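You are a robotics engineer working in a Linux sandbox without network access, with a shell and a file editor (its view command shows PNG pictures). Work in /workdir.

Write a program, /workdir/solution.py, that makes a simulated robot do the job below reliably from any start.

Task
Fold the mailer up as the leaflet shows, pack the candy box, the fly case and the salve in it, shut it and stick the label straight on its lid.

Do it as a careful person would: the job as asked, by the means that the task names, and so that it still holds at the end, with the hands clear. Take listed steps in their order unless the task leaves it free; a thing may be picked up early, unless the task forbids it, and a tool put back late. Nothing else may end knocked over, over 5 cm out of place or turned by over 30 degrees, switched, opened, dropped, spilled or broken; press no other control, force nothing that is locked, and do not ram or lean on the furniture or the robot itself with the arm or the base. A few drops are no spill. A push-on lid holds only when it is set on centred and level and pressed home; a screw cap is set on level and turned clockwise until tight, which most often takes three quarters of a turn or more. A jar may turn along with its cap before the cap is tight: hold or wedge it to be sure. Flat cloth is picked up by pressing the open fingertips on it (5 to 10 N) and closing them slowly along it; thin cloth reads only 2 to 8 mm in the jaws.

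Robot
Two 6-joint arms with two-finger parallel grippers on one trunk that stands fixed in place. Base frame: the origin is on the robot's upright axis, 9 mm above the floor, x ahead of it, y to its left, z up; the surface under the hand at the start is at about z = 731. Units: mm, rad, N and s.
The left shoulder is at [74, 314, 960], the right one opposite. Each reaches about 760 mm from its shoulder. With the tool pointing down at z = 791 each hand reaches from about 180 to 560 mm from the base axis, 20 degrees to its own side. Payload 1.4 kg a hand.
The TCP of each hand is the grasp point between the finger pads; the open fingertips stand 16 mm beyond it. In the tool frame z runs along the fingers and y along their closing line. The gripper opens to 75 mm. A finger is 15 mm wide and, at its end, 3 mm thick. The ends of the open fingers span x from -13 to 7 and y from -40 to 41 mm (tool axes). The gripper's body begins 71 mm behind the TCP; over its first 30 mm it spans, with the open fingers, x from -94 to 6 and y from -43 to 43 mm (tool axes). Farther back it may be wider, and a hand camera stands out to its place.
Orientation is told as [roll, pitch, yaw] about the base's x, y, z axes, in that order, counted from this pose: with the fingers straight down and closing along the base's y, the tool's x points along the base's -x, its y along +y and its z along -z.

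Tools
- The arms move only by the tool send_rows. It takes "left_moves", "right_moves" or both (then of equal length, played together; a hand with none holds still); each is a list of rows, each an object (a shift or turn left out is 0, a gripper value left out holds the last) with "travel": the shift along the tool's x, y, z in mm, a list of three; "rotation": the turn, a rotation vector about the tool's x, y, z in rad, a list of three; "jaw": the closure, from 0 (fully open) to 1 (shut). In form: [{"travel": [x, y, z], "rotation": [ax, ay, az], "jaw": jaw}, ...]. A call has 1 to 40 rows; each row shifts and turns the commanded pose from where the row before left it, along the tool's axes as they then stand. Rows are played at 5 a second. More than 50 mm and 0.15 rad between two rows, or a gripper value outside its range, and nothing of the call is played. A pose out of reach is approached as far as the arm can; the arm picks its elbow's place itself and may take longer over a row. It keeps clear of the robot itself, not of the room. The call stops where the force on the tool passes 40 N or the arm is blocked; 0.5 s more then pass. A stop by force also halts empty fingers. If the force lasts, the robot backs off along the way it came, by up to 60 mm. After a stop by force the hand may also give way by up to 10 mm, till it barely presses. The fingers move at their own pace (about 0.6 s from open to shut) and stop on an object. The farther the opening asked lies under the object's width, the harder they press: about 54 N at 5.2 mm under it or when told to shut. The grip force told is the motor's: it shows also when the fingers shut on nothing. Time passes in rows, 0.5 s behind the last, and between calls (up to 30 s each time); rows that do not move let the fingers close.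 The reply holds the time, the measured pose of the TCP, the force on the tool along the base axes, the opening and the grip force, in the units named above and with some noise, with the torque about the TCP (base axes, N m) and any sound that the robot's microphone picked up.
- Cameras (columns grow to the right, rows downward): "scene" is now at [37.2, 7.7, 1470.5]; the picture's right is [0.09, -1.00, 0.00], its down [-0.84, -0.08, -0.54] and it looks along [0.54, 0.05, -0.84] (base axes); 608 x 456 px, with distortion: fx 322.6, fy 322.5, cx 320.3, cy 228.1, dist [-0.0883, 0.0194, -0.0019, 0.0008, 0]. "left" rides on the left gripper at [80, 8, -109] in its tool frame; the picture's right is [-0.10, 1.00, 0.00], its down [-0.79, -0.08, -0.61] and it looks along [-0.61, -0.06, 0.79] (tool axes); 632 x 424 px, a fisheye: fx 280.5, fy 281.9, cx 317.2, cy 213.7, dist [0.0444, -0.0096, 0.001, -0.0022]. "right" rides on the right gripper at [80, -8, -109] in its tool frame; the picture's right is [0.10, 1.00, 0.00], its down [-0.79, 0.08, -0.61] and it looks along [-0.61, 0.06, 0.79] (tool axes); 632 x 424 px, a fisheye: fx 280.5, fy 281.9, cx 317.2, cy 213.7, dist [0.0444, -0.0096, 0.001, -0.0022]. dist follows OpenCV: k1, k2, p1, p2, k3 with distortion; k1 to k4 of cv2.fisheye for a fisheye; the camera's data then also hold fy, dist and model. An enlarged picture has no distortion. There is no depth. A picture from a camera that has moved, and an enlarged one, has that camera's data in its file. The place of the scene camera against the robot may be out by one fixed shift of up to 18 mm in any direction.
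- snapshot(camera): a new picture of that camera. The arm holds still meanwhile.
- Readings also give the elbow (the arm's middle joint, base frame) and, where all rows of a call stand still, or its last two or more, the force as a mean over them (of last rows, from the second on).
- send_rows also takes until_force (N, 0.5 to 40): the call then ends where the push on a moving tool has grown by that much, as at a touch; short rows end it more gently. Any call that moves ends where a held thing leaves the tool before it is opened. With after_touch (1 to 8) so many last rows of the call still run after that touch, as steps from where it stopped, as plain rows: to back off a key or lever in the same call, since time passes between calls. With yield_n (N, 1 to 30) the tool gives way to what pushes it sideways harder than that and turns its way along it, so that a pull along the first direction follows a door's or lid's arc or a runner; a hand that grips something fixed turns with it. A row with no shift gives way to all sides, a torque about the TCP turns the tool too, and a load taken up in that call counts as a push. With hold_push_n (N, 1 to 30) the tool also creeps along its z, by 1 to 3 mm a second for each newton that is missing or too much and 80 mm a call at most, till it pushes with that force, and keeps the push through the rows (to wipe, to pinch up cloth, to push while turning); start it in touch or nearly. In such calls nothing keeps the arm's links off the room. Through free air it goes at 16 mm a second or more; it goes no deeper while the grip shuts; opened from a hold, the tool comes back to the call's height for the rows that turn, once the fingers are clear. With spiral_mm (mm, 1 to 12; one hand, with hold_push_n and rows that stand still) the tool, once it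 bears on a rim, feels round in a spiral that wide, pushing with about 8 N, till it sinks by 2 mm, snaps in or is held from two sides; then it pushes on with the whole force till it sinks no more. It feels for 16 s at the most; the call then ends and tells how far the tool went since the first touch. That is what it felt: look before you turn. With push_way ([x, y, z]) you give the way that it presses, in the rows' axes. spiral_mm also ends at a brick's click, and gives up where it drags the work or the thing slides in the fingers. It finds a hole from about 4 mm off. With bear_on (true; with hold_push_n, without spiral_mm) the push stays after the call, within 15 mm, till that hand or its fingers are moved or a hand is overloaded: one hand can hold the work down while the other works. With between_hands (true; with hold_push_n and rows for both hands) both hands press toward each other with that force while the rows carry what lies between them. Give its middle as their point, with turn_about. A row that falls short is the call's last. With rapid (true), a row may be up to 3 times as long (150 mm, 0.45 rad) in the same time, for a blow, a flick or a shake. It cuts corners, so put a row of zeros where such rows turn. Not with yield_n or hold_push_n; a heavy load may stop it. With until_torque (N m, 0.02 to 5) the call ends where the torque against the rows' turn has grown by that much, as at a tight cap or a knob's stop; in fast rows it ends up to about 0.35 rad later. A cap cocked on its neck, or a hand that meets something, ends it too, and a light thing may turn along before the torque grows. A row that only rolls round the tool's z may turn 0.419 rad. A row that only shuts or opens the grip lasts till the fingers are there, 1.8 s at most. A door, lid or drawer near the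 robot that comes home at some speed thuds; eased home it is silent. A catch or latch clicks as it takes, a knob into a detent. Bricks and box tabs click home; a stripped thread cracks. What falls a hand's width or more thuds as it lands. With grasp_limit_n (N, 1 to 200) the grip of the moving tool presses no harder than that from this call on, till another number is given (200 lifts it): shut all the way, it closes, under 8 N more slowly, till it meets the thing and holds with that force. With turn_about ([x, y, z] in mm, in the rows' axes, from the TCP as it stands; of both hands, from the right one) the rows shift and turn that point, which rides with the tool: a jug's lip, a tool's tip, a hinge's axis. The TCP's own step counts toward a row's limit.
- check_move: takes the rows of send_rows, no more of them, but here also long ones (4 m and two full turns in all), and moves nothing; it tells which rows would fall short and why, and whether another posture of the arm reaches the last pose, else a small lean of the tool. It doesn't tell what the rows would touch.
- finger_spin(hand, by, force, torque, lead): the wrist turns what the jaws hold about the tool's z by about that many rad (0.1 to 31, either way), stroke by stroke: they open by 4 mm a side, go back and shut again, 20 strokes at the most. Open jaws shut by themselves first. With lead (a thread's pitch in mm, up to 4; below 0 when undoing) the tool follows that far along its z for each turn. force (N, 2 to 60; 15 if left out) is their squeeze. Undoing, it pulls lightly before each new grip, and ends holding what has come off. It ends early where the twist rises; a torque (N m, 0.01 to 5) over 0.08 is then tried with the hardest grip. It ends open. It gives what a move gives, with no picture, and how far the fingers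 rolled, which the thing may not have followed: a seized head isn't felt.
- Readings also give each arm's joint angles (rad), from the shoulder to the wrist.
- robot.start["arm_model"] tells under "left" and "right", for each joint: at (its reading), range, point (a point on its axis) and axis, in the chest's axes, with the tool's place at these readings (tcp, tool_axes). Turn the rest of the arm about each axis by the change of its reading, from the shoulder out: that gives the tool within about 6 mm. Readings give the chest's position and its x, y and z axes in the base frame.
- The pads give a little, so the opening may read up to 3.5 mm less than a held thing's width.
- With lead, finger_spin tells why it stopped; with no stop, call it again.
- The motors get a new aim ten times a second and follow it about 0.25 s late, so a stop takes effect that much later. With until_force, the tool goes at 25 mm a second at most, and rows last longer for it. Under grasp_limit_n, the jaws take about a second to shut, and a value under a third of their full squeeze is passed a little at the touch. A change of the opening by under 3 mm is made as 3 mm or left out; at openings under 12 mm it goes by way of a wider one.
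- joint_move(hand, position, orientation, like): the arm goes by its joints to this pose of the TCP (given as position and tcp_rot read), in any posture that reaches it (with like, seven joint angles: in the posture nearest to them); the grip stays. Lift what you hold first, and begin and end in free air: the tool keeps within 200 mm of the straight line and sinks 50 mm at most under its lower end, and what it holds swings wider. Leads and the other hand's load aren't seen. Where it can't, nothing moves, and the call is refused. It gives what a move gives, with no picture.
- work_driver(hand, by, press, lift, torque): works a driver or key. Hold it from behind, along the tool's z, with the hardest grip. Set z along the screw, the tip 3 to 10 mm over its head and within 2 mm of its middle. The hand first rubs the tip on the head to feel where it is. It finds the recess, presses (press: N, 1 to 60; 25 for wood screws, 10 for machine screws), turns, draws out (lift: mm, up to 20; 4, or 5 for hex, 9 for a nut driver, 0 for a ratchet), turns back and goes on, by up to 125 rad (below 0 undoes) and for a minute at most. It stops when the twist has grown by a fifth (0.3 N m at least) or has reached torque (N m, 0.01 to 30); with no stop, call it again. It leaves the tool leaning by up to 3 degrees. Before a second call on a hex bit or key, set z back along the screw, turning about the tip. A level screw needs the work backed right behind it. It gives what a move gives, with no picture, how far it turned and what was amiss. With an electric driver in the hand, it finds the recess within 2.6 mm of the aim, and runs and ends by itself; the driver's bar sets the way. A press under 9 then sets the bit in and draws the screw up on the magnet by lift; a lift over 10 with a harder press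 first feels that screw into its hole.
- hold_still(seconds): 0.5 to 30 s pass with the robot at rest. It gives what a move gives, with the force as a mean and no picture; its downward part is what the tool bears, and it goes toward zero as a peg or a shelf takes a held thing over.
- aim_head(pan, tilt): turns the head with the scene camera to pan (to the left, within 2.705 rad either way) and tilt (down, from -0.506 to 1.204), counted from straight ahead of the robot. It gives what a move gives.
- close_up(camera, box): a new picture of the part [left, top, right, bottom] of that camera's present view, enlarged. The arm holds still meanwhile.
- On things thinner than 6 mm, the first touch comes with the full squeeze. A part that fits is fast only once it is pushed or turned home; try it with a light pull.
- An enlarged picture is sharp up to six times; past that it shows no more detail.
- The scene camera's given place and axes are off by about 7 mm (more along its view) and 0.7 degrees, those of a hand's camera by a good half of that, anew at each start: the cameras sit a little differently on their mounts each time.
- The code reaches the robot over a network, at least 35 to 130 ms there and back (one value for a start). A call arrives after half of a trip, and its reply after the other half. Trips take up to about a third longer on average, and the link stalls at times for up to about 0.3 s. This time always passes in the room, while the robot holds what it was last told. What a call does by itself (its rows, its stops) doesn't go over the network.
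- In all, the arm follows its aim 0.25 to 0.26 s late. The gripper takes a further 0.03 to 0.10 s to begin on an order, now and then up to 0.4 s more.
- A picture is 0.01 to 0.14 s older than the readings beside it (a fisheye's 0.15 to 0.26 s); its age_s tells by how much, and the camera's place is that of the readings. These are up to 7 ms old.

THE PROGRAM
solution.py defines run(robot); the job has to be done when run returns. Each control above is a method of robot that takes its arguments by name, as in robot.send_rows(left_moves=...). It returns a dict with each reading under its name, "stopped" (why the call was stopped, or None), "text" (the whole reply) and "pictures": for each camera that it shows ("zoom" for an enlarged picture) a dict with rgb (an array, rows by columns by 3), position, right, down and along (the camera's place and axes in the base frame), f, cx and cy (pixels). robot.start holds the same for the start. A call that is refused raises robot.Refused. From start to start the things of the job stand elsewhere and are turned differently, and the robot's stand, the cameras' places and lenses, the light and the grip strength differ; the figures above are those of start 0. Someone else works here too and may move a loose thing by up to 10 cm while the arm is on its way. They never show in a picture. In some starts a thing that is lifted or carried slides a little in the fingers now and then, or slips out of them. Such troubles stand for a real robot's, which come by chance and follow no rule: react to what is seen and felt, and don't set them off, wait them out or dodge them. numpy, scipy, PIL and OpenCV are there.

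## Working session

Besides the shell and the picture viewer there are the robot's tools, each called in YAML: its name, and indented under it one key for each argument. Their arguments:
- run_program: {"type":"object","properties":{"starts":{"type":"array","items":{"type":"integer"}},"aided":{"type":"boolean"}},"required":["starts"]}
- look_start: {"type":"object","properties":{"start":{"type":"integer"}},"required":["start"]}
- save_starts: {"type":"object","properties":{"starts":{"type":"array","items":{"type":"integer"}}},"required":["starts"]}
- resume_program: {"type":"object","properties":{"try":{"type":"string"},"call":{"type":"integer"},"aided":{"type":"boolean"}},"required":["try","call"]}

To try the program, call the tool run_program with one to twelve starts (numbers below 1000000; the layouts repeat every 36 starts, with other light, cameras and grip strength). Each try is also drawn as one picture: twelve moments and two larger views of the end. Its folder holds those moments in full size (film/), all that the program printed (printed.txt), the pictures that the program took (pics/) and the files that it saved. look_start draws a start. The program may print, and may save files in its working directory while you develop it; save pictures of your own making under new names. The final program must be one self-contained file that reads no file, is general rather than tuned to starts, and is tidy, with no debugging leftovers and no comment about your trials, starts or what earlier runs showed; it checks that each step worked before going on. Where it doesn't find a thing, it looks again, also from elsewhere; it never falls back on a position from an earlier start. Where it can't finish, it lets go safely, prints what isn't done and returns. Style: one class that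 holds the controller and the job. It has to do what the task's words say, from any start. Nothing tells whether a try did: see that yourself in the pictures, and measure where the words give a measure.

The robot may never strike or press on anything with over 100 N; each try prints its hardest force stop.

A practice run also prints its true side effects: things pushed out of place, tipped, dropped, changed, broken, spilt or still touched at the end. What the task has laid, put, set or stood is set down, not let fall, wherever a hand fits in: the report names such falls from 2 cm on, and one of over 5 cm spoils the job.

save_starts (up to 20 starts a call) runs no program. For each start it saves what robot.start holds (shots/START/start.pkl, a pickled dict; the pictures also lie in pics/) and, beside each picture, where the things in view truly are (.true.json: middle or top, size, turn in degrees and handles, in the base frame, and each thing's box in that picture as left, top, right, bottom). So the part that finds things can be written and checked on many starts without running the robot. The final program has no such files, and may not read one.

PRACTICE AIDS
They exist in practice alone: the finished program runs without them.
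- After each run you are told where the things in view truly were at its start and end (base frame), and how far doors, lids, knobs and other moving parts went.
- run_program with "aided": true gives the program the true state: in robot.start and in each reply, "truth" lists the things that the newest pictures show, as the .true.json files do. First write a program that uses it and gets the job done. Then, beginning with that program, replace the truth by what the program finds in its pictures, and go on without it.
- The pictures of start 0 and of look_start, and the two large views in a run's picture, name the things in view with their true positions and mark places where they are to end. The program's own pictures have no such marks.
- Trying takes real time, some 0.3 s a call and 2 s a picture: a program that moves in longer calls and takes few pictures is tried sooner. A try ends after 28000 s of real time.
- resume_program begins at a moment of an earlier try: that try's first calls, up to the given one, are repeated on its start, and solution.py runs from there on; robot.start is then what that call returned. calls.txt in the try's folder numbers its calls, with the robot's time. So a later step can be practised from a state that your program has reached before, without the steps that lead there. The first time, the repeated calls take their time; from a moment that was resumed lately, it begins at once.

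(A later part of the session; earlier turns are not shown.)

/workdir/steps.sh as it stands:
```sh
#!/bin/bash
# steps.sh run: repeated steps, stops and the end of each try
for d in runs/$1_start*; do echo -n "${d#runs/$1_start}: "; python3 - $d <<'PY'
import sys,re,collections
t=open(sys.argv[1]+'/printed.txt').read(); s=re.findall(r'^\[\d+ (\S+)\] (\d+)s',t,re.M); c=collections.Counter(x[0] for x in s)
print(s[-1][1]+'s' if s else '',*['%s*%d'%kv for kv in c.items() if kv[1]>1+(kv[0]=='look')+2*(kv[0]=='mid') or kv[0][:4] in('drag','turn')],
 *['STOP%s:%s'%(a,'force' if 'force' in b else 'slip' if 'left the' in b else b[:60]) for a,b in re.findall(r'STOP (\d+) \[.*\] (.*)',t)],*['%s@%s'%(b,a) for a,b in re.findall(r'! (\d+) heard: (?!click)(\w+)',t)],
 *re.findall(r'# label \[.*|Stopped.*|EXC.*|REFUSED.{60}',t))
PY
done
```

run_program:
  starts: [134,164,113,130,126,136,110,109,135,139,118,141]
  aided: true

```text
start 134: the program ran to its end; ended at 1454 s after 815 calls; force stops 0; side effects: none; picture: runs/099_start134/film.png
truly, at the start (base frame, mm): mailer middle [377.0, 163.0, 739.0], turned -93.0 degrees; candy box middle [338.0, 628.0, 746.0], turned 91.0 degrees; mailer inside top [381.0, 163.0, 740.0], turned -93.0 degrees; fly case middle [291.0, 487.0, 746.0], turned -102.0 degrees; salve middle [198.0, 473.0, 746.0], turned -144.0 degrees; label middle [434.0, -160.0, 813.0], turned -63.0 degrees; mailer right front ear middle [292.0, 55.0, 739.0], turned to -0.0 degrees (shut 90.0, open 0.0); mailer left front ear middle [304.0, 279.0, 739.0], turned to -0.0 degrees (shut 90.0, open 0.0); mailer right wall top middle [368.0, 8.0, 739.0], turned to -0.0 degrees (shut 90.0, open 0.0); mailer right outer wall middle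 [370.0, 40.0, 739.0], turned to -0.0 degrees (shut 90.0, open 0.0); mailer left wall top middle [385.0, 317.0, 739.0], turned to -0.0 degrees (shut 90.0, open 0.0); mailer right inner wall middle [367.0, -23.0, 739.0], turned to -0.0 degrees (shut 90.0, open 0.0); mailer left inner wall middle [387.0, 349.0, 739.0], turned to -0.0 degrees (shut 90.0, open 0.0); mailer left outer wall middle [384.0, 285.0, 739.0], turned to -0.0 degrees (shut 90.0, open 0.0); mailer front wall middle [297.0, 167.0, 739.0], turned to 0.0 degrees (shut 90.0, open 0.0); mailer right back ear middle [450.0, 46.0, 739.0], turned to 0.0 degrees (shut 90.0, open 0.0)
truly, at the end (base frame, mm): mailer middle [416.0, 132.0, 739.0], turned -92.0 degrees; label middle [415.0, 108.0, 796.0], turned -91.0 degrees; mailer left wall top middle [419.0, 222.0, 798.0], turned to 78.7 degrees (shut 90.0, open 0.0); mailer left front ear middle [390.0, 223.0, 767.0], turned to 89.5 degrees (shut 90.0, open 0.0); mailer left outer wall middle [419.0, 226.0, 768.0], turned to 89.6 degrees (shut 90.0, open 0.0); mailer left inner wall middle [419.0, 219.0, 770.0], turned to 100.5 degrees (shut 90.0, open 0.0); mailer left lid wing middle [420.0, 212.0, 774.0], turned to 95.8 degrees (shut 90.0, open 0.0); mailer front wall middle [365.0, 134.0, 768.0], turned to 89.3 degrees (shut 90.0, open 0.0); mailer tuck flap middle [368.0, 134.0, 767.0], turned to 88.0 degrees (shut 90.0, open 0.0); mailer lid middle [417.0, 132.0, 794.0], turned to 91.5 degrees (shut 90.0, open 0.0); mailer leaflet middle [534.0, 611.0, 870.0], turned -81.0 degrees; label feeder middle [475.0, -140.0, 775.0], turned -63.0 degrees; mailer back wall middle [467.0, 131.0, 768.0], turned to 91.2 degrees (shut 90.0, open 0.0); mailer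 right wall top middle [414.0, 42.0, 797.0], turned to 88.4 degrees (shut 90.0, open 0.0); mailer right lid wing middle [415.0, 52.0, 773.0], turned to 95.4 degrees (shut 90.0, open 0.0); mailer right front ear middle [384.0, 43.0, 767.0], turned to 89.4 degrees (shut 90.0, open 0.0)
truly, parts that move: mailer right front ear turns from 90 (shut) to 0 (open) degrees: -0 at the start, -24.6 to 159.4 on the way, 89.4 at the end; mailer left front ear turns from 90 (shut) to 0 (open) degrees: -0 at the start, -24.6 to 154.1 on the way, 89.5 at the end; mailer right wall top turns from 90 (shut) to 0 (open) degrees: -0 at the start, -0.5 to 93.1 on the way, 88.4 at the end; mailer right outer wall turns from 90 (shut) to 0 (open) degrees: -0 at the start, -0 to 90.6 on the way, 89.5 at the end; mailer left wall top turns from 90 (shut) to 0 (open) degrees: -0 at the start, -0 to 94.6 on the way, 78.7 at the end; mailer right inner wall turns from 90 (shut) to 0 (open) degrees: -0 at the start, -0.3 to 126.2 on the way, 90.9 at the end; mailer left inner wall turns from 90 (shut) to 0 (open) degrees: -0 at the start, -0 to 132.7 on the way, 100.5 at the end; mailer left outer wall turns from 90 (shut) to 0 (open) degrees: -0 at the start, -0 to 90.5 on the way, 89.6 at the end

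start 164: the program ran to its end; ended at 1400 s after 822 calls; force stops 1, the hardest at 40 N; side effects: none; picture: runs/099_start164/film.png
truly, at the start (base frame, mm): mailer middle [445.0, 122.0, 743.0], turned 171.0 degrees; candy box middle [382.0, 320.0, 750.0], turned 157.0 degrees; mailer inside top [444.0, 118.0, 744.0], turned 171.0 degrees; fly case middle [289.0, 389.0, 750.0], turned -84.0 degrees; salve middle [212.0, 439.0, 750.0], turned -88.0 degrees; label middle [371.0, -239.0, 817.0], turned -77.0 degrees; label feeder middle [416.0, -229.0, 779.0], turned -77.0 degrees; mailer right front ear middle [345.0, 217.0, 743.0], turned to -0.0 degrees (shut 90.0, open 0.0); mailer front wall middle [457.0, 202.0, 743.0], turned to 0.0 degrees (shut 90.0, open 0.0); mailer leaflet middle [544.0, 514.0, 874.0], turned -83.0 degrees; mailer right outer wall middle [323.0, 141.0, 743.0], turned to -0.0 degrees (shut 90.0, open 0.0); mailer right wall top middle [291.0, 146.0, 743.0], turned to -0.0 degrees (shut 90.0, open 0.0); mailer right inner wall middle [260.0, 150.0, 743.0], turned to -0.0 degrees (shut 90.0, open 0.0); mailer tuck flap middle [409.0, -110.0, 743.0], turned to -0.0 degrees (shut 90.0, open 0.0); mailer left front ear middle [568.0, 183.0, 743.0], turned to -0.0 degrees (shut 90.0, open 0.0); mailer right back ear middle [322.0, 61.0, 743.0], turned to 0.0 degrees (shut 90.0, open 0.0)
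truly, at the end (base frame, mm): mailer middle [412.0, 114.0, 743.0], turned -92.0 degrees; label middle [410.0, 91.0, 800.0], turned -93.0 degrees; mailer left wall top middle [416.0, 204.0, 801.0], turned to 81.3 degrees (shut 90.0, open 0.0); label feeder middle [416.0, -229.0, 779.0], turned -77.0 degrees; mailer left front ear middle [386.0, 205.0, 771.0], turned to 89.5 degrees (shut 90.0, open 0.0); mailer left outer wall middle [416.0, 207.0, 772.0], turned to 89.6 degrees (shut 90.0, open 0.0); mailer left inner wall middle [415.0, 200.0, 774.0], turned to 97.9 degrees (shut 90.0, open 0.0); mailer left lid wing middle [416.0, 194.0, 777.0], turned to 95.2 degrees (shut 90.0, open 0.0); mailer leaflet middle [543.0, 517.0, 874.0], turned -83.0 degrees; mailer front wall middle [360.0, 116.0, 772.0], turned to 89.3 degrees (shut 90.0, open 0.0); mailer tuck flap middle [363.0, 116.0, 771.0], turned to 88.1 degrees (shut 90.0, open 0.0); mailer lid middle [413.0, 114.0, 798.0], turned to 91.5 degrees (shut 90.0, open 0.0); mailer back wall middle [463.0, 112.0, 772.0], turned to 91.2 degrees (shut 90.0, open 0.0)
truly, parts that move: mailer right front ear turns from 90 (shut) to 0 (open) degrees: -0 at the start, -46.5 to 160.8 on the way, 89.4 at the end; mailer front wall turns from 90 (shut) to 0 (open) degrees: 0 at the start, 0 to 151.6 on the way, 89.3 at the end; mailer right outer wall turns from 90 (shut) to 0 (open) degrees: -0 at the start, -0 to 90.5 on the way, 89.5 at the end; mailer right wall top turns from 90 (shut) to 0 (open) degrees: -0 at the start, -0 to 94.6 on the way, 88.2 at the end; mailer right inner wall turns from 90 (shut) to 0 (open) degrees: -0 at the start, -0 to 126.4 on the way, 91.1 at the end; mailer tuck flap turns from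 90 (shut) to 0 (open) degrees: -0 at the start, -0.1 to 113 on the way, 88.1 at the end; mailer left front ear turns from 90 (shut) to 0 (open) degrees: -0 at the start, -46.5 to 157.7 on the way, 89.5 at the end; mailer right back ear turns from 90 (shut) to 0 (open) degrees: 0 at the start, -39 to 151.8 on the way, 89.5 at the end

start 113: the program ran to its end; ended at 1444 s after 809 calls; force stops 1, the hardest at 40 N; side effects: none; picture: runs/099_start113/film.png
truly, at the start (base frame, mm): mailer middle [421.0, 7.0, 736.0], turned 82.0 degrees; candy box middle [473.0, 353.0, 743.0], turned 178.0 degrees; mailer inside top [417.0, 8.0, 737.0], turned 82.0 degrees; fly case middle [376.0, 476.0, 743.0], turned 159.0 degrees; salve middle [400.0, 273.0, 743.0], turned -21.0 degrees; label middle [475.0, -306.0, 809.0], turned -59.0 degrees; mailer left lid wing middle [248.0, -73.0, 736.0], turned to 0.0 degrees (shut 90.0, open 0.0); mailer left back ear middle [327.0, -93.0, 736.0], turned to 0.0 degrees (shut 90.0, open 0.0); mailer lid middle [263.0, 29.0, 736.0], turned to -0.0 degrees (shut 90.0, open 0.0); mailer back wall middle [341.0, 18.0, 736.0], turned to -0.0 degrees (shut 90.0, open 0.0); mailer right lid wing middle [276.0, 131.0, 736.0], turned to 0.0 degrees (shut 90.0, open 0.0); mailer right back ear middle [357.0, 129.0, 736.0], turned to 0.0 degrees (shut 90.0, open 0.0); mailer tuck flap middle [188.0, 39.0, 736.0], turned to -0.0 degrees (shut 90.0, open 0.0); mailer right inner wall middle [446.0, 192.0, 736.0], turned to -0.0 degrees (shut 90.0, open 0.0); mailer left outer wall middle [404.0, -114.0, 736.0], turned to -0.0 degrees (shut 90.0, open 0.0); mailer right wall top middle [442.0, 161.0, 736.0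], turned to -0.0 degrees (shut 90.0, open 0.0)
truly, at the end (base frame, mm): mailer middle [436.0, 70.0, 736.0], turned -93.0 degrees; label middle [439.0, 47.0, 793.0], turned -93.0 degrees; mailer left wall top middle [440.0, 160.0, 794.0], turned to 84.3 degrees (shut 90.0, open 0.0); mailer left front ear middle [410.0, 161.0, 763.0], turned to 89.4 degrees (shut 90.0, open 0.0); label feeder middle [514.0, -282.0, 772.0], turned -59.0 degrees; mailer left outer wall middle [440.0, 163.0, 765.0], turned to 89.5 degrees (shut 90.0, open 0.0); mailer left inner wall middle [440.0, 156.0, 766.0], turned to 95.0 degrees (shut 90.0, open 0.0); mailer left lid wing middle [440.0, 150.0, 770.0], turned to 95.6 degrees (shut 90.0, open 0.0); mailer front wall middle [384.0, 72.0, 764.0], turned to 89.3 degrees (shut 90.0, open 0.0); mailer tuck flap middle [387.0, 72.0, 763.0], turned to 88.1 degrees (shut 90.0, open 0.0); mailer lid middle [436.0, 70.0, 791.0], turned to 91.5 degrees (shut 90.0, open 0.0)
truly, parts that move: mailer left lid wing turns from 90 (shut) to 0 (open) degrees: 0 at the start, -0.8 to 162.3 on the way, 95.6 at the end; mailer left back ear turns from 90 (shut) to 0 (open) degrees: 0 at the start, -16 to 154.6 on the way, 89.5 at the end; mailer lid turns from 90 (shut) to 0 (open) degrees: -0 at the start, -4.3 to 91.5 on the way, 91.5 at the end; mailer back wall turns from 90 (shut) to 0 (open) degrees: -0 at the start, -0.2 to 150 on the way, 91.2 at the end; mailer right lid wing turns from 90 (shut) to 0 (open) degrees: 0 at the start, -14.5 to 162.8 on the way, 95.6 at the end; mailer right back ear turns from 90 (shut) to 0 (open) degrees: 0 at the start, -34.9 to 171.4 on the way, 89.5 at the end; mailer tuck flap turns from 90 (shut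) to 0 (open) degrees: -0 at the start, -0.4 to 115.2 on the way, 88.1 at the end; mailer right inner wall turns from 90 (shut) to 0 (open) degrees: -0 at the start, -6.4 to 110.1 on the way, 89.1 at the end

start 130: the program ran to its end; ended at 1398 s after 839 calls; force stops 0; side effects: none; picture: runs/099_start130/film.png
truly, at the start (base frame, mm): mailer middle [411.0, 75.0, 746.0], turned 114.0 degrees; candy box middle [479.0, 310.0, 753.0], turned 88.0 degrees; mailer inside top [408.0, 73.0, 748.0], turned 114.0 degrees; fly case middle [453.0, 425.0, 753.0], turned -22.0 degrees; salve middle [304.0, 334.0, 753.0], turned 101.0 degrees; label middle [275.0, -318.0, 820.0], turned -79.0 degrees; mailer lid middle [265.0, 11.0, 746.0], turned to -0.0 degrees (shut 90.0, open 0.0); mailer left lid wing middle [306.0, -84.0, 746.0], turned to 0.0 degrees (shut 90.0, open 0.0); mailer tuck flap middle [196.0, -19.0, 746.0], turned to -0.0 degrees (shut 90.0, open 0.0); mailer back wall middle [337.0, 42.0, 746.0], turned to -0.0 degrees (shut 90.0, open 0.0); mailer left back ear middle [384.0, -60.0, 746.0], turned to 0.0 degrees (shut 90.0, open 0.0); mailer right lid wing middle [224.0, 105.0, 746.0], turned to 0.0 degrees (shut 90.0, open 0.0); mailer right back ear middle [294.0, 146.0, 746.0], turned to 0.0 degrees (shut 90.0, open 0.0); mailer left outer wall middle [461.0, -37.0, 746.0], turned to -0.0 degrees (shut 90.0, open 0.0); mailer left wall top middle [473.0, -67.0, 746.0], turned to -0.0 degrees (shut 90.0, open 0.0); mailer right outer wall middle [362.0, 187.0, 746.0], turned to -0.0 degrees (shut 90.0, open 0.0)
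truly, at the end (base frame, mm): mailer middle [428.0, 74.0, 746.0], turned -90.0 degrees; label middle [426.0, 52.0, 803.0], turned -89.0 degrees; label feeder middle [319.0, -309.0, 782.0], turned -79.0 degrees; mailer left wall top middle [428.0, 164.0, 804.0], turned to 87.7 degrees (shut 90.0, open 0.0); mailer left front ear middle [399.0, 164.0, 774.0], turned to 89.4 degrees (shut 90.0, open 0.0); mailer left outer wall middle [428.0, 167.0, 775.0], turned to 89.5 degrees (shut 90.0, open 0.0); mailer left inner wall middle [428.0, 160.0, 776.0], turned to 91.5 degrees (shut 90.0, open 0.0); mailer left lid wing middle [429.0, 153.0, 781.0], turned to 97.0 degrees (shut 90.0, open 0.0); mailer leaflet middle [613.0, 414.0, 877.0], turned -96.0 degrees; mailer front wall middle [376.0, 74.0, 775.0], turned to 89.3 degrees (shut 90.0, open 0.0); mailer tuck flap middle [379.0, 74.0, 774.0], turned to 88.0 degrees (shut 90.0, open 0.0); mailer lid middle [428.0, 74.0, 802.0], turned to 91.5 degrees (shut 90.0, open 0.0)
truly, parts that move: mailer lid turns from 90 (shut) to 0 (open) degrees: -0 at the start, -4.1 to 91.5 on the way, 91.5 at the end; mailer left lid wing turns from 90 (shut) to 0 (open) degrees: 0 at the start, -1.5 to 165.2 on the way, 97 at the end; mailer tuck flap turns from 90 (shut) to 0 (open) degrees: -0 at the start, -0 to 109.7 on the way, 88 at the end; mailer back wall turns from 90 (shut) to 0 (open) degrees: -0 at the start, -0.1 to 151 on the way, 91.2 at the end; mailer left back ear turns from 90 (shut) to 0 (open) degrees: 0 at the start, -17.2 to 164.1 on the way, 89.5 at the end; mailer right lid wing turns from 90 (shut) to 0 (open) degrees: 0 at the start, -14 to 161.2 on the way, 94.6 at the end; mailer right back ear turns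 from 90 (shut) to 0 (open) degrees: 0 at the start, -38.8 to 155.3 on the way, 89.5 at the end; mailer left outer wall turns from 90 (shut) to 0 (open) degrees: -0 at the start, -0 to 90.5 on the way, 89.5 at the end

start 126: the program ran to its end; ended at 1495 s after 837 calls; force stops 1, the hardest at 40 N; side effects: none; picture: runs/099_start126/film.png
truly, at the start (base frame, mm): mailer middle [539.0, -32.0, 739.0], turned 137.0 degrees; candy box middle [462.0, 242.0, 746.0], turned 107.0 degrees; mailer inside top [536.0, -35.0, 741.0], turned 137.0 degrees; fly case middle [342.0, 308.0, 746.0], turned 84.0 degrees; salve middle [438.0, 392.0, 746.0], turned -99.0 degrees; label middle [260.0, -344.0, 813.0], turned -90.0 degrees; label feeder middle [305.0, -344.0, 775.0], turned -90.0 degrees; mailer right inner wall middle [403.0, 95.0, 739.0], turned to -0.0 degrees (shut 90.0, open 0.0); mailer right wall top middle [426.0, 74.0, 739.0], turned to -0.0 degrees (shut 90.0, open 0.0); mailer right outer wall middle [450.0, 52.0, 739.0], turned to -0.0 degrees (shut 90.0, open 0.0); mailer right front ear middle [512.0, 102.0, 739.0], turned to -0.0 degrees (shut 90.0, open 0.0); mailer right back ear middle [403.0, -13.0, 739.0], turned to 0.0 degrees (shut 90.0, open 0.0); mailer tuck flap middle [378.0, -203.0, 739.0], turned to -0.0 degrees (shut 90.0, open 0.0); mailer right lid wing middle [355.0, -78.0, 739.0], turned to 0.0 degrees (shut 90.0, open 0.0); mailer front wall middle [594.0, 26.0, 739.0], turned to 0.0 degrees (shut 90.0, open 0.0); mailer leaflet middle [707.0, 291.0, 870.0], turned -100.0 degrees
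truly, at the end (base frame, mm): mailer middle [441.0, 50.0, 739.0], turned -90.0 degrees; label middle [444.0, 30.0, 797.0], turned -91.0 degrees; label feeder middle [309.0, -337.0, 775.0], turned -92.0 degrees; mailer left wall top middle [442.0, 141.0, 798.0], turned to 85.0 degrees (shut 90.0, open 0.0); mailer left front ear middle [413.0, 141.0, 767.0], turned to 89.4 degrees (shut 90.0, open 0.0); mailer left outer wall middle [442.0, 144.0, 769.0], turned to 89.5 degrees (shut 90.0, open 0.0); mailer left inner wall middle [442.0, 137.0, 770.0], turned to 94.3 degrees (shut 90.0, open 0.0); mailer left lid wing middle [443.0, 130.0, 774.0], turned to 96.6 degrees (shut 90.0, open 0.0); mailer front wall middle [389.0, 51.0, 768.0], turned to 89.3 degrees (shut 90.0, open 0.0); mailer tuck flap middle [392.0, 51.0, 767.0], turned to 88.1 degrees (shut 90.0, open 0.0); mailer lid middle [442.0, 50.0, 795.0], turned to 91.5 degrees (shut 90.0, open 0.0)
truly, parts that move: mailer right inner wall turns from 90 (shut) to 0 (open) degrees: -0 at the start, -0 to 129.5 on the way, 91.2 at the end; mailer right wall top turns from 90 (shut) to 0 (open) degrees: -0 at the start, -0 to 93.7 on the way, 88.1 at the end; mailer right outer wall turns from 90 (shut) to 0 (open) degrees: -0 at the start, -0 to 90.5 on the way, 89.5 at the end; mailer right front ear turns from 90 (shut) to 0 (open) degrees: -0 at the start, -40.1 to 160 on the way, 89.4 at the end; mailer right back ear turns from 90 (shut) to 0 (open) degrees: 0 at the start, -41.7 to 172 on the way, 89.5 at the end; mailer tuck flap turns from 90 (shut) to 0 (open) degrees: -0 at the start, -0 to 116 on the way, 88.1 at the end; mailer right lid wing turns from 90 (shut) to 0 (open) degrees: 0 at the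 start, -42.9 to 163.8 on the way, 96.6 at the end; mailer front wall turns from 90 (shut) to 0 (open) degrees: 0 at the start, -0.3 to 149.9 on the way, 89.3 at the end

start 136: the program ran to its end; ended at 1682 s after 961 calls; force stops 0; side effects: none; picture: runs/099_start136/film.png
truly, at the start (base frame, mm): mailer middle [503.0, 26.0, 736.0], turned 27.0 degrees; candy box middle [338.0, 345.0, 743.0], turned -98.0 degrees; mailer inside top [501.0, 30.0, 738.0], turned 27.0 degrees; fly case middle [410.0, 492.0, 743.0], turned 44.0 degrees; salve middle [227.0, 289.0, 743.0], turned -144.0 degrees; label middle [399.0, -206.0, 810.0], turned -120.0 degrees; mailer left inner wall middle [337.0, -59.0, 736.0], turned to -0.0 degrees (shut 90.0, open 0.0); mailer tuck flap middle [396.0, 235.0, 736.0], turned to -0.0 degrees (shut 90.0, open 0.0); mailer left wall top middle [365.0, -44.0, 736.0], turned to -0.0 degrees (shut 90.0, open 0.0); mailer left lid wing middle [338.0, 122.0, 736.0], turned to 0.0 degrees (shut 90.0, open 0.0); mailer left outer wall middle [393.0, -30.0, 736.0], turned to -0.0 degrees (shut 90.0, open 0.0); mailer left back ear middle [366.0, 45.0, 736.0], turned to 0.0 degrees (shut 90.0, open 0.0); mailer lid middle [430.0, 168.0, 736.0], turned to -0.0 degrees (shut 90.0, open 0.0); mailer left front ear middle [438.0, -95.0, 736.0], turned to -0.0 degrees (shut 90.0, open 0.0); mailer back wall middle [466.0, 98.0, 736.0], turned to -0.0 degrees (shut 90.0, open 0.0); mailer right lid wing middle [522.0, 215.0, 736.0], turned to 0.0 degrees (shut 90.0, open 0.0)
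truly, at the end (base frame, mm): mailer middle [409.0, 74.0, 736.0], turned -94.0 degrees; label middle [410.0, 50.0, 794.0], turned -95.0 degrees; label feeder middle [438.0, -229.0, 772.0], turned -120.0 degrees; mailer left wall top middle [415.0, 164.0, 795.0], turned to 80.2 degrees (shut 90.0, open 0.0); mailer left front ear middle [386.0, 166.0, 764.0], turned to 89.4 degrees (shut 90.0, open 0.0); mailer left outer wall middle [416.0, 168.0, 766.0], turned to 89.6 degrees (shut 90.0, open 0.0); mailer left inner wall middle [415.0, 161.0, 767.0], turned to 99.0 degrees (shut 90.0, open 0.0); mailer left lid wing middle [416.0, 154.0, 771.0], turned to 95.9 degrees (shut 90.0, open 0.0); mailer leaflet middle [593.0, 488.0, 867.0], turned -89.0 degrees; mailer front wall middle [357.0, 78.0, 765.0], turned to 89.3 degrees (shut 90.0, open 0.0); mailer tuck flap middle [360.0, 78.0, 764.0], turned to 88.1 degrees (shut 90.0, open 0.0); mailer lid middle [410.0, 74.0, 792.0], turned to 91.5 degrees (shut 90.0, open 0.0)
truly, parts that move: mailer left inner wall turns from 90 (shut) to 0 (open) degrees: -0 at the start, -0 to 127.1 on the way, 99 at the end; mailer tuck flap turns from 90 (shut) to 0 (open) degrees: -0 at the start, -0.2 to 113.8 on the way, 88.1 at the end; mailer left wall top turns from 90 (shut) to 0 (open) degrees: -0 at the start, -0 to 94.7 on the way, 80.2 at the end; mailer left lid wing turns from 90 (shut) to 0 (open) degrees: 0 at the start, -1 to 162.9 on the way, 95.9 at the end; mailer left outer wall turns from 90 (shut) to 0 (open) degrees: -0 at the start, -0 to 90.5 on the way, 89.6 at the end; mailer left back ear turns from 90 (shut) to 0 (open) degrees: 0 at the start, -14.6 to 155.7 on the way, 89.5 at the end; mailer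 lid turns from 90 (shut) to 0 (open) degrees: -0 at the start, -4.1 to 91.5 on the way, 91.5 at the end; mailer left front ear turns from 90 (shut) to 0 (open) degrees: -0 at the start, -29.6 to 154.4 on the way, 89.4 at the end

start 110: the program ran to its end; ended at 1342 s after 794 calls; force stops 0; side effects: none; picture: runs/099_start110/film.png
truly, at the start (base frame, mm): mailer middle [307.0, 38.0, 747.0], turned -93.0 degrees; candy box middle [430.0, 409.0, 754.0], turned -62.0 degrees; mailer inside top [311.0, 38.0, 748.0], turned -93.0 degrees; fly case middle [444.0, 262.0, 754.0], turned -171.0 degrees; salve middle [282.0, 352.0, 754.0], turned -90.0 degrees; label middle [338.0, -286.0, 820.0], turned -66.0 degrees; mailer right front ear middle [223.0, -70.0, 747.0], turned to -0.0 degrees (shut 90.0, open 0.0); mailer right outer wall middle [302.0, -84.0, 747.0], turned to -0.0 degrees (shut 90.0, open 0.0); mailer right wall top middle [301.0, -116.0, 747.0], turned to -0.0 degrees (shut 90.0, open 0.0); mailer front wall middle [227.0, 42.0, 747.0], turned to 0.0 degrees (shut 90.0, open 0.0); mailer right inner wall middle [299.0, -148.0, 747.0], turned to -0.0 degrees (shut 90.0, open 0.0); mailer right back ear middle [381.0, -78.0, 747.0], turned to 0.0 degrees (shut 90.0, open 0.0); mailer back wall middle [388.0, 35.0, 747.0], turned to -0.0 degrees (shut 90.0, open 0.0); mailer left inner wall middle [316.0, 224.0, 747.0], turned to -0.0 degrees (shut 90.0, open 0.0); mailer left front ear middle [233.0, 154.0, 747.0], turned to -0.0 degrees (shut 90.0, open 0.0); mailer right lid wing middle [462.0, -72.0, 747.0], turned to 0.0 degrees (shut 90.0, open 0.0)
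truly, at the end (base frame, mm): mailer middle [423.0, 85.0, 747.0], turned -92.0 degrees; label middle [421.0, 62.0, 804.0], turned -91.0 degrees; label feeder middle [380.0, -267.0, 783.0], turned -66.0 degrees; mailer left wall top middle [426.0, 176.0, 805.0], turned to 83.1 degrees (shut 90.0, open 0.0); mailer left front ear middle [396.0, 176.0, 774.0], turned to 89.4 degrees (shut 90.0, open 0.0); mailer left outer wall middle [426.0, 179.0, 776.0], turned to 89.6 degrees (shut 90.0, open 0.0); mailer left inner wall middle [426.0, 172.0, 777.0], turned to 96.1 degrees (shut 90.0, open 0.0); mailer left lid wing middle [427.0, 165.0, 781.0], turned to 95.8 degrees (shut 90.0, open 0.0); mailer leaflet middle [593.0, 483.0, 878.0], turned -82.0 degrees; mailer front wall middle [371.0, 87.0, 775.0], turned to 89.3 degrees (shut 90.0, open 0.0); mailer tuck flap middle [375.0, 87.0, 774.0], turned to 88.1 degrees (shut 90.0, open 0.0); mailer lid middle [424.0, 85.0, 802.0], turned to 91.5 degrees (shut 90.0, open 0.0); mailer back wall middle [474.0, 84.0, 776.0], turned to 91.2 degrees (shut 90.0, open 0.0)
truly, parts that move: mailer right front ear turns from 90 (shut) to 0 (open) degrees: -0 at the start, -27.9 to 165.1 on the way, 89.4 at the end; mailer right outer wall turns from 90 (shut) to 0 (open) degrees: -0 at the start, -0 to 90.5 on the way, 89.5 at the end; mailer right wall top turns from 90 (shut) to 0 (open) degrees: -0 at the start, -0 to 93.6 on the way, 88.7 at the end; mailer front wall turns from 90 (shut) to 0 (open) degrees: 0 at the start, 0 to 147 on the way, 89.3 at the end; mailer right inner wall turns from 90 (shut) to 0 (open) degrees: -0 at the start, -0 to 129 on the way, 90.6 at the end; mailer right back ear turns from 90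 (shut) to 0 (open) degrees: 0 at the start, -36.7 to 156.1 on the way, 89.5 at the end; mailer back wall turns from 90 (shut) to 0 (open) degrees: -0 at the start, -0.1 to 150.4 on the way, 91.2 at the end; mailer left inner wall turns from 90 (shut) to 0 (open) degrees: -0 at the start, -0 to 132.2 on the way, 96.1 at the end

start 109: the program ran to its end; ended at 1343 s after 760 calls; force stops 0; side effects: none; picture: runs/099_start109/film.png
truly, at the start (base frame, mm): mailer middle [334.0, -14.0, 751.0], turned -82.0 degrees; candy box middle [303.0, 291.0, 758.0], turned 119.0 degrees; mailer inside top [338.0, -13.0, 752.0], turned -82.0 degrees; fly case middle [405.0, 400.0, 758.0], turned 48.0 degrees; salve middle [405.0, 266.0, 758.0], turned -130.0 degrees; label middle [383.0, -327.0, 825.0], turned -67.0 degrees; mailer front wall middle [255.0, -25.0, 751.0], turned to 0.0 degrees (shut 90.0, open 0.0); mailer right front ear middle [272.0, -137.0, 751.0], turned to -0.0 degrees (shut 90.0, open 0.0); mailer left inner wall middle [307.0, 170.0, 751.0], turned to -0.0 degrees (shut 90.0, open 0.0); mailer right outer wall middle [352.0, -135.0, 751.0], turned to -0.0 degrees (shut 90.0, open 0.0); mailer left wall top middle [312.0, 139.0, 751.0], turned to -0.0 degrees (shut 90.0, open 0.0); mailer left front ear middle [240.0, 86.0, 751.0], turned to -0.0 degrees (shut 90.0, open 0.0); mailer right wall top middle [356.0, -167.0, 751.0], turned to -0.0 degrees (shut 90.0, open 0.0); mailer back wall middle [414.0, -2.0, 751.0], turned to -0.0 degrees (shut 90.0, open 0.0); mailer left outer wall middle [317.0, 107.0, 751.0], turned to -0.0 degrees (shut 90.0, open 0.0); mailer left back ear middle [396.0, 109.0, 751.0],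 turned to 0.0 degrees (shut 90.0, open 0.0)
truly, at the end (base frame, mm): mailer middle [437.0, 56.0, 751.0], turned -88.0 degrees; label middle [439.0, 34.0, 809.0], turned -88.0 degrees; label feeder middle [425.0, -309.0, 787.0], turned -67.0 degrees; mailer leaflet middle [575.0, 409.0, 882.0], turned -84.0 degrees; mailer left wall top middle [434.0, 146.0, 810.0], turned to 79.7 degrees (shut 90.0, open 0.0); mailer left front ear middle [405.0, 145.0, 779.0], turned to 89.5 degrees (shut 90.0, open 0.0); mailer left outer wall middle [434.0, 149.0, 780.0], turned to 89.6 degrees (shut 90.0, open 0.0); mailer left inner wall middle [434.0, 142.0, 782.0], turned to 99.5 degrees (shut 90.0, open 0.0); mailer left lid wing middle [436.0, 136.0, 786.0], turned to 94.5 degrees (shut 90.0, open 0.0); mailer front wall middle [385.0, 54.0, 780.0], turned to 89.3 degrees (shut 90.0, open 0.0); mailer tuck flap middle [388.0, 54.0, 779.0], turned to 88.1 degrees (shut 90.0, open 0.0); mailer lid middle [437.0, 56.0, 807.0], turned to 91.5 degrees (shut 90.0, open 0.0)
truly, parts that move: mailer front wall turns from 90 (shut) to 0 (open) degrees: 0 at the start, 0 to 146.9 on the way, 89.3 at the end; mailer right front ear turns from 90 (shut) to 0 (open) degrees: -0 at the start, -27.9 to 161.3 on the way, 89.4 at the end; mailer left inner wall turns from 90 (shut) to 0 (open) degrees: -0 at the start, -0 to 126.4 on the way, 99.5 at the end; mailer right outer wall turns from 90 (shut) to 0 (open) degrees: -0 at the start, -0 to 90.5 on the way, 89.5 at the end; mailer left wall top turns from 90 (shut) to 0 (open) degrees: -0 at the start, -0 to 94.5 on the way, 79.7 at the end; mailer left front ear turns from 90 (shut) to 0 (open) degrees: -0 at the start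, -27.9 to 154.5 on the way, 89.5 at the end; mailer right wall top turns from 90 (shut) to 0 (open) degrees: -0 at the start, -0 to 93.1 on the way, 87.7 at the end; mailer back wall turns from 90 (shut) to 0 (open) degrees: -0 at the start, -0 to 149.8 on the way, 91.2 at the end

start 135: the program ran to its end; ended at 1680 s after 959 calls; force stops 0; side effects: none; picture: runs/099_start135/film.png
truly, at the start (base frame, mm): mailer middle [401.0, -152.0, 740.0], turned -116.0 degrees; candy box middle [559.0, 110.0, 747.0], turned 72.0 degrees; mailer inside top [404.0, -154.0, 742.0], turned -116.0 degrees; fly case middle [350.0, 54.0, 747.0], turned -135.0 degrees; salve middle [420.0, 158.0, 747.0], turned 12.0 degrees; label middle [490.0, -433.0, 814.0], turned -78.0 degrees; mailer right outer wall middle [347.0, -262.0, 740.0], turned to -0.0 degrees (shut 90.0, open 0.0); mailer right wall top middle [333.0, -291.0, 740.0], turned to -0.0 degrees (shut 90.0, open 0.0); mailer right back ear middle [422.0, -288.0, 740.0], turned to 0.0 degrees (shut 90.0, open 0.0); mailer right inner wall middle [319.0, -319.0, 740.0], turned to -0.0 degrees (shut 90.0, open 0.0); mailer right front ear middle [280.0, -218.0, 740.0], turned to -0.0 degrees (shut 90.0, open 0.0); mailer back wall middle [473.0, -188.0, 740.0], turned to -0.0 degrees (shut 90.0, open 0.0); mailer right lid wing middle [499.0, -315.0, 740.0], turned to 0.0 degrees (shut 90.0, open 0.0); mailer front wall middle [329.0, -117.0, 740.0], turned to 0.0 degrees (shut 90.0, open 0.0); mailer lid middle [544.0, -222.0, 740.0], turned to -0.0 degrees (shut 90.0, open 0.0); label feeder middle [535.0, -424.0, 776.0], turned -78.0 degrees
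truly, at the end (base frame, mm): mailer middle [447.0, 37.0, 740.0], turned -89.0 degrees; label middle [451.0, 16.0, 798.0], turned -88.0 degrees; label feeder middle [535.0, -424.0, 776.0], turned -78.0 degrees; mailer left wall top middle [445.0, 127.0, 799.0], turned to 84.4 degrees (shut 90.0, open 0.0); mailer left front ear middle [415.0, 127.0, 768.0], turned to 89.4 degrees (shut 90.0, open 0.0); mailer left outer wall middle [445.0, 131.0, 770.0], turned to 89.5 degrees (shut 90.0, open 0.0); mailer left inner wall middle [445.0, 124.0, 771.0], turned to 94.9 degrees (shut 90.0, open 0.0); mailer left lid wing middle [446.0, 117.0, 775.0], turned to 95.7 degrees (shut 90.0, open 0.0)
truly, parts that move: mailer right outer wall turns from 90 (shut) to 0 (open) degrees: -0 at the start, -0 to 90.5 on the way, 89.5 at the end; mailer right wall top turns from 90 (shut) to 0 (open) degrees: -0 at the start, -0 to 95.1 on the way, 90.2 at the end; mailer right back ear turns from 90 (shut) to 0 (open) degrees: 0 at the start, -55.6 to 171.9 on the way, 89.5 at the end; mailer right inner wall turns from 90 (shut) to 0 (open) degrees: -0 at the start, -0 to 128.4 on the way, 89.1 at the end; mailer right front ear turns from 90 (shut) to 0 (open) degrees: -0 at the start, -27.9 to 162.2 on the way, 89.4 at the end; mailer back wall turns from 90 (shut) to 0 (open) degrees: -0 at the start, -1.9 to 155.6 on the way, 91.2 at the end; mailer right lid wing turns from 90 (shut) to 0 (open) degrees: 0 at the start, -36.7 to 159.6 on the way, 93.9 at the end; mailer front wall turns from 90 (shut) to 0 (open) degrees: 0 at the start, 0 to 146.7 on the way, 89.3 at the end

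start 139: the program ran to its end; ended at 1426 s after 817 calls; force stops 0; side effects: none; picture: runs/099_start139/film.png
truly, at the start (base frame, mm): mailer middle [351.0, -152.0, 737.0], turned -100.0 degrees; candy box middle [496.0, 157.0, 744.0], turned -129.0 degrees; mailer inside top [355.0, -153.0, 738.0], turned -100.0 degrees; fly case middle [498.0, 289.0, 744.0], turned 130.0 degrees; salve middle [376.0, 140.0, 744.0], turned -51.0 degrees; label middle [405.0, -332.0, 810.0], turned -127.0 degrees; mailer left inner wall middle [385.0, 31.0, 737.0], turned to -0.0 degrees (shut 90.0, open 0.0); mailer front wall middle [272.0, -138.0, 737.0], turned to 0.0 degrees (shut 90.0, open 0.0); mailer left wall top middle [379.0, 0.0, 737.0], turned to -0.0 degrees (shut 90.0, open 0.0); mailer left front ear middle [293.0, -27.0, 737.0], turned to -0.0 degrees (shut 90.0, open 0.0); mailer right front ear middle [253.0, -248.0, 737.0], turned to -0.0 degrees (shut 90.0, open 0.0); mailer left outer wall middle [373.0, -32.0, 737.0], turned to -0.0 degrees (shut 90.0, open 0.0); mailer right outer wall middle [329.0, -273.0, 737.0], turned to -0.0 degrees (shut 90.0, open 0.0); mailer back wall middle [430.0, -167.0, 737.0], turned to -0.0 degrees (shut 90.0, open 0.0); mailer right wall top middle [323.0, -305.0, 737.0], turned to -0.0 degrees (shut 90.0, open 0.0); mailer right back ear middle [408.0, -277.0, 737.0], turned to 0.0 degrees (shut 90.0, open 0.0)
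truly, at the end (base frame, mm): mailer middle [433.0, 35.0, 737.0], turned -93.0 degrees; label middle [428.0, 13.0, 794.0], turned -93.0 degrees; label feeder middle [441.0, -360.0, 773.0], turned -127.0 degrees; mailer left wall top middle [437.0, 125.0, 795.0], turned to 84.3 degrees (shut 90.0, open 0.0); mailer left front ear middle [407.0, 126.0, 764.0], turned to 89.4 degrees (shut 90.0, open 0.0); mailer left outer wall middle [437.0, 128.0, 766.0], turned to 89.5 degrees (shut 90.0, open 0.0); mailer left inner wall middle [437.0, 121.0, 767.0], turned to 95.0 degrees (shut 90.0, open 0.0); mailer left lid wing middle [437.0, 114.0, 771.0], turned to 96.0 degrees (shut 90.0, open 0.0); mailer right wall top middle [428.0, -55.0, 795.0], turned to 87.8 degrees (shut 90.0, open 0.0)
truly, parts that move: mailer left inner wall turns from 90 (shut) to 0 (open) degrees: -0 at the start, -0 to 129.5 on the way, 95 at the end; mailer front wall turns from 90 (shut) to 0 (open) degrees: 0 at the start, 0 to 146.9 on the way, 89.3 at the end; mailer left wall top turns from 90 (shut) to 0 (open) degrees: -0 at the start, -0.1 to 94.2 on the way, 84.3 at the end; mailer left front ear turns from 90 (shut) to 0 (open) degrees: -0 at the start, -27.9 to 153.3 on the way, 89.4 at the end; mailer right front ear turns from 90 (shut) to 0 (open) degrees: -0 at the start, -27.9 to 164.3 on the way, 89.4 at the end; mailer left outer wall turns from 90 (shut) to 0 (open) degrees: -0 at the start, -0 to 90.5 on the way, 89.5 at the end; mailer right outer wall turns from 90 (shut) to 0 (open) degrees: -0 at the start, -0.1 to 90.5 on the way, 89.5 at the end; mailer back wall turns from 90 (shut) to 0 (open) degrees: -0 at the start, -0.3 to 155.5 on the way, 91.2 at the end

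start 118: the program ran to its end; ended at 1499 s after 884 calls; force stops 1, the hardest at 40 N; side effects: none; picture: runs/099_start118/film.png
truly, at the start (base frame, mm): mailer middle [273.0, -8.0, 732.0], turned -99.0 degrees; candy box middle [415.0, 274.0, 739.0], turned -145.0 degrees; mailer inside top [277.0, -8.0, 734.0], turned -99.0 degrees; fly case middle [414.0, 445.0, 739.0], turned 19.0 degrees; salve middle [239.0, 427.0, 739.0], turned 33.0 degrees; label middle [474.0, -291.0, 806.0], turned -68.0 degrees; mailer back wall middle [352.0, -20.0, 732.0], turned to -0.0 degrees (shut 90.0, open 0.0); mailer right outer wall middle [254.0, -129.0, 732.0], turned to -0.0 degrees (shut 90.0, open 0.0); mailer front wall middle [193.0, 4.0, 732.0], turned to 0.0 degrees (shut 90.0, open 0.0); mailer right back ear middle [334.0, -131.0, 732.0], turned to 0.0 degrees (shut 90.0, open 0.0); mailer right front ear middle [177.0, -107.0, 732.0], turned to -0.0 degrees (shut 90.0, open 0.0); mailer right wall top middle [249.0, -161.0, 732.0], turned to -0.0 degrees (shut 90.0, open 0.0); mailer left inner wall middle [301.0, 176.0, 732.0], turned to -0.0 degrees (shut 90.0, open 0.0); mailer right inner wall middle [245.0, -192.0, 732.0], turned to -0.0 degrees (shut 90.0, open 0.0); mailer lid middle [430.0, -32.0, 732.0], turned to -0.0 degrees (shut 90.0, open 0.0); mailer left outer wall middle [291.0, 113.0, 732.0], turned to -0.0 degrees (shut 90.0, open 0.0)
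truly, at the end (base frame, mm): mailer middle [432.0, 30.0, 732.0], turned -89.0 degrees; label middle [432.0, 10.0, 790.0], turned -89.0 degrees; mailer leaflet middle [585.0, 424.0, 864.0], turned -88.0 degrees; label feeder middle [517.0, -274.0, 768.0], turned -68.0 degrees; mailer left wall top middle [431.0, 120.0, 791.0], turned to 80.1 degrees (shut 90.0, open 0.0); mailer left front ear middle [401.0, 119.0, 760.0], turned to 89.4 degrees (shut 90.0, open 0.0); mailer left outer wall middle [430.0, 123.0, 762.0], turned to 89.6 degrees (shut 90.0, open 0.0); mailer left inner wall middle [431.0, 116.0, 763.0], turned to 99.1 degrees (shut 90.0, open 0.0); mailer left lid wing middle [432.0, 110.0, 767.0], turned to 95.9 degrees (shut 90.0, open 0.0); mailer right wall top middle [434.0, -60.0, 791.0], turned to 89.2 degrees (shut 90.0, open 0.0); mailer right front ear middle [405.0, -61.0, 760.0], turned to 89.4 degrees (shut 90.0, open 0.0)
truly, parts that move: mailer back wall turns from 90 (shut) to 0 (open) degrees: -0 at the start, -0.1 to 152.9 on the way, 91.2 at the end; mailer right outer wall turns from 90 (shut) to 0 (open) degrees: -0 at the start, -0 to 90.5 on the way, 89.5 at the end; mailer front wall turns from 90 (shut) to 0 (open) degrees: 0 at the start, 0 to 147.5 on the way, 89.3 at the end; mailer right back ear turns from 90 (shut) to 0 (open) degrees: 0 at the start, -46 to 172 on the way, 89.5 at the end; mailer right front ear turns from 90 (shut) to 0 (open) degrees: -0 at the start, -30 to 159.8 on the way, 89.4 at the end; mailer right wall top turns from 90 (shut) to 0 (open) degrees: -0 at the start, -0.6 to 94.6 on the way, 89.2 at the end; mailer left inner wall turns from 90 (shut) to 0 (open) degrees: -0 at the start,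 -0 to 129.3 on the way, 99.1 at the end; mailer right inner wall turns from 90 (shut) to 0 (open) degrees: -0 at the start, -1.7 to 123.2 on the way, 90.1 at the end

start 141: the program ran to its end; ended at 1434 s after 797 calls; force stops 0; side effects: none; picture: runs/099_start141/film.png
truly, at the start (base frame, mm): mailer middle [339.0, 0.0, 744.0], turned -66.0 degrees; candy box middle [213.0, 401.0, 751.0], turned 134.0 degrees; mailer inside top [343.0, 2.0, 745.0], turned -66.0 degrees; fly case middle [383.0, 340.0, 751.0], turned 84.0 degrees; salve middle [301.0, 304.0, 751.0], turned 8.0 degrees; label middle [551.0, -189.0, 818.0], turned -112.0 degrees; mailer front wall middle [266.0, -32.0, 744.0], turned to 0.0 degrees (shut 90.0, open 0.0); mailer left front ear middle [221.0, 71.0, 744.0], turned to -0.0 degrees (shut 90.0, open 0.0); mailer right front ear middle [312.0, -134.0, 744.0], turned to -0.0 degrees (shut 90.0, open 0.0); mailer left inner wall middle [263.0, 171.0, 744.0], turned to -0.0 degrees (shut 90.0, open 0.0); mailer left outer wall middle [289.0, 112.0, 744.0], turned to -0.0 degrees (shut 90.0, open 0.0); mailer right outer wall middle [389.0, -112.0, 744.0], turned to -0.0 degrees (shut 90.0, open 0.0); mailer left wall top middle [276.0, 142.0, 744.0], turned to -0.0 degrees (shut 90.0, open 0.0); mailer left back ear middle [366.0, 135.0, 744.0], turned to 0.0 degrees (shut 90.0, open 0.0); mailer back wall middle [413.0, 33.0, 744.0], turned to -0.0 degrees (shut 90.0, open 0.0); mailer right wall top middle [402.0, -141.0, 744.0], turned to -0.0 degrees (shut 90.0, open 0.0)
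truly, at the end (base frame, mm): mailer middle [429.0, 104.0, 744.0], turned -87.0 degrees; label middle [431.0, 83.0, 801.0], turned -87.0 degrees; mailer leaflet middle [530.0, 465.0, 875.0], turned -76.0 degrees; mailer left wall top middle [423.0, 194.0, 803.0], turned to 81.2 degrees (shut 90.0, open 0.0); mailer left front ear middle [394.0, 192.0, 772.0], turned to 89.4 degrees (shut 90.0, open 0.0); mailer left outer wall middle [423.0, 197.0, 773.0], turned to 89.6 degrees (shut 90.0, open 0.0); mailer left inner wall middle [424.0, 190.0, 775.0], turned to 98.0 degrees (shut 90.0, open 0.0); mailer left lid wing middle [425.0, 184.0, 779.0], turned to 95.8 degrees (shut 90.0, open 0.0); mailer front wall middle [377.0, 101.0, 773.0], turned to 89.3 degrees (shut 90.0, open 0.0); mailer tuck flap middle [380.0, 101.0, 772.0], turned to 88.0 degrees (shut 90.0, open 0.0); mailer lid middle [429.0, 104.0, 800.0], turned to 91.5 degrees (shut 90.0, open 0.0); mailer back wall middle [479.0, 107.0, 773.0], turned to 91.2 degrees (shut 90.0, open 0.0)
truly, parts that move: mailer front wall turns from 90 (shut) to 0 (open) degrees: 0 at the start, 0 to 147 on the way, 89.3 at the end; mailer left front ear turns from 90 (shut) to 0 (open) degrees: -0 at the start, -27.9 to 153.6 on the way, 89.4 at the end; mailer right front ear turns from 90 (shut) to 0 (open) degrees: -0 at the start, -27.9 to 161.7 on the way, 89.4 at the end; mailer left inner wall turns from 90 (shut) to 0 (open) degrees: -0 at the start, -3.6 to 136 on the way, 98 at the end; mailer left outer wall turns from 90 (shut) to 0 (open) degrees: -0 at the start, -0 to 90.5 on the way, 89.6 at the end; mailer right outer wall turns from 90 (shut) to 0 (open) degrees: -0 at the start, -0 to 90.5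 on the way, 89.5 at the end; mailer left wall top turns from 90 (shut) to 0 (open) degrees: -0 at the start, -0 to 95.4 on the way, 81.2 at the end; mailer left back ear turns from 90 (shut) to 0 (open) degrees: 0 at the start, -16.2 to 155.7 on the way, 89.5 at the end
```

```bash
cd /workdir; ./steps.sh 099
```

```text
109: 1343s slide*2 shift*5 drag_f*1 STOP475:slip # label [ -1.7 -22.1  60. ] 0.8
110: 1342s drag_f*2 slide*2 shift*3 drag_c*1 # label [ -4.1 -24.3  60. ] 0.7
113: 1444s drag_s*1 slide*7 shift*2 STOP508:force STOP561:slip # label [  1.7 -23.2  60. ] -0.4
118: 1499s slide*2 shift*4 crease_top_r*2 seat_tab_r*2 drag_c*1 drag_f*1 STOP543:force # label [ -4.1 -19.7  60. ] -0.3
126: 1494s slide*9 shift*2 drag_c*1 STOP111:force STOP409:slip # label [  0.2 -21.   60. ] -0.4
130: 1398s slide*8 shift*2 drag_c*1 drag_f*1 STOP402:slip STOP405:slip # label [ -5.1 -22.1  60. ] 1.8
134: 1454s shift*5 raise_inner_r*2 drag_c*1 drag_s*1 drag_f*1 STOP314:slip # label [ -3.5 -24.6  60. ] 0.9
135: 1679s drag_c*2 drag_s*1 drag_f*1 slide*5 crease_wall_1*2 fold_ear_l_-*2 shift*2 crease_top_r*2 seat_tab_r*2 STOP630:slip STOP682:slip # label [  0.2 -21.7  60. ] 0.5
136: 1681s slide*14 shift*5 pack_s*3 drag_s*1 drag_f*1 # label [ -0.3 -24.   60. ] -0.8
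139: 1426s drag_c*1 drag_s*1 slide*4 shift*2 # label [ -6.6 -22.3  60. ] -0.6
141: 1433s slide*3 shift*4 raise_inner_r*2 drag_c*1 drag_f*1 STOP498:slip # label [ -1.8 -21.8  60. ] -0.1
164: 1400s drag_c*1 slide*5 shift*4 drag_s*3 STOP331:force # label [ -4.2 -23.3  60. ] -0.4
```

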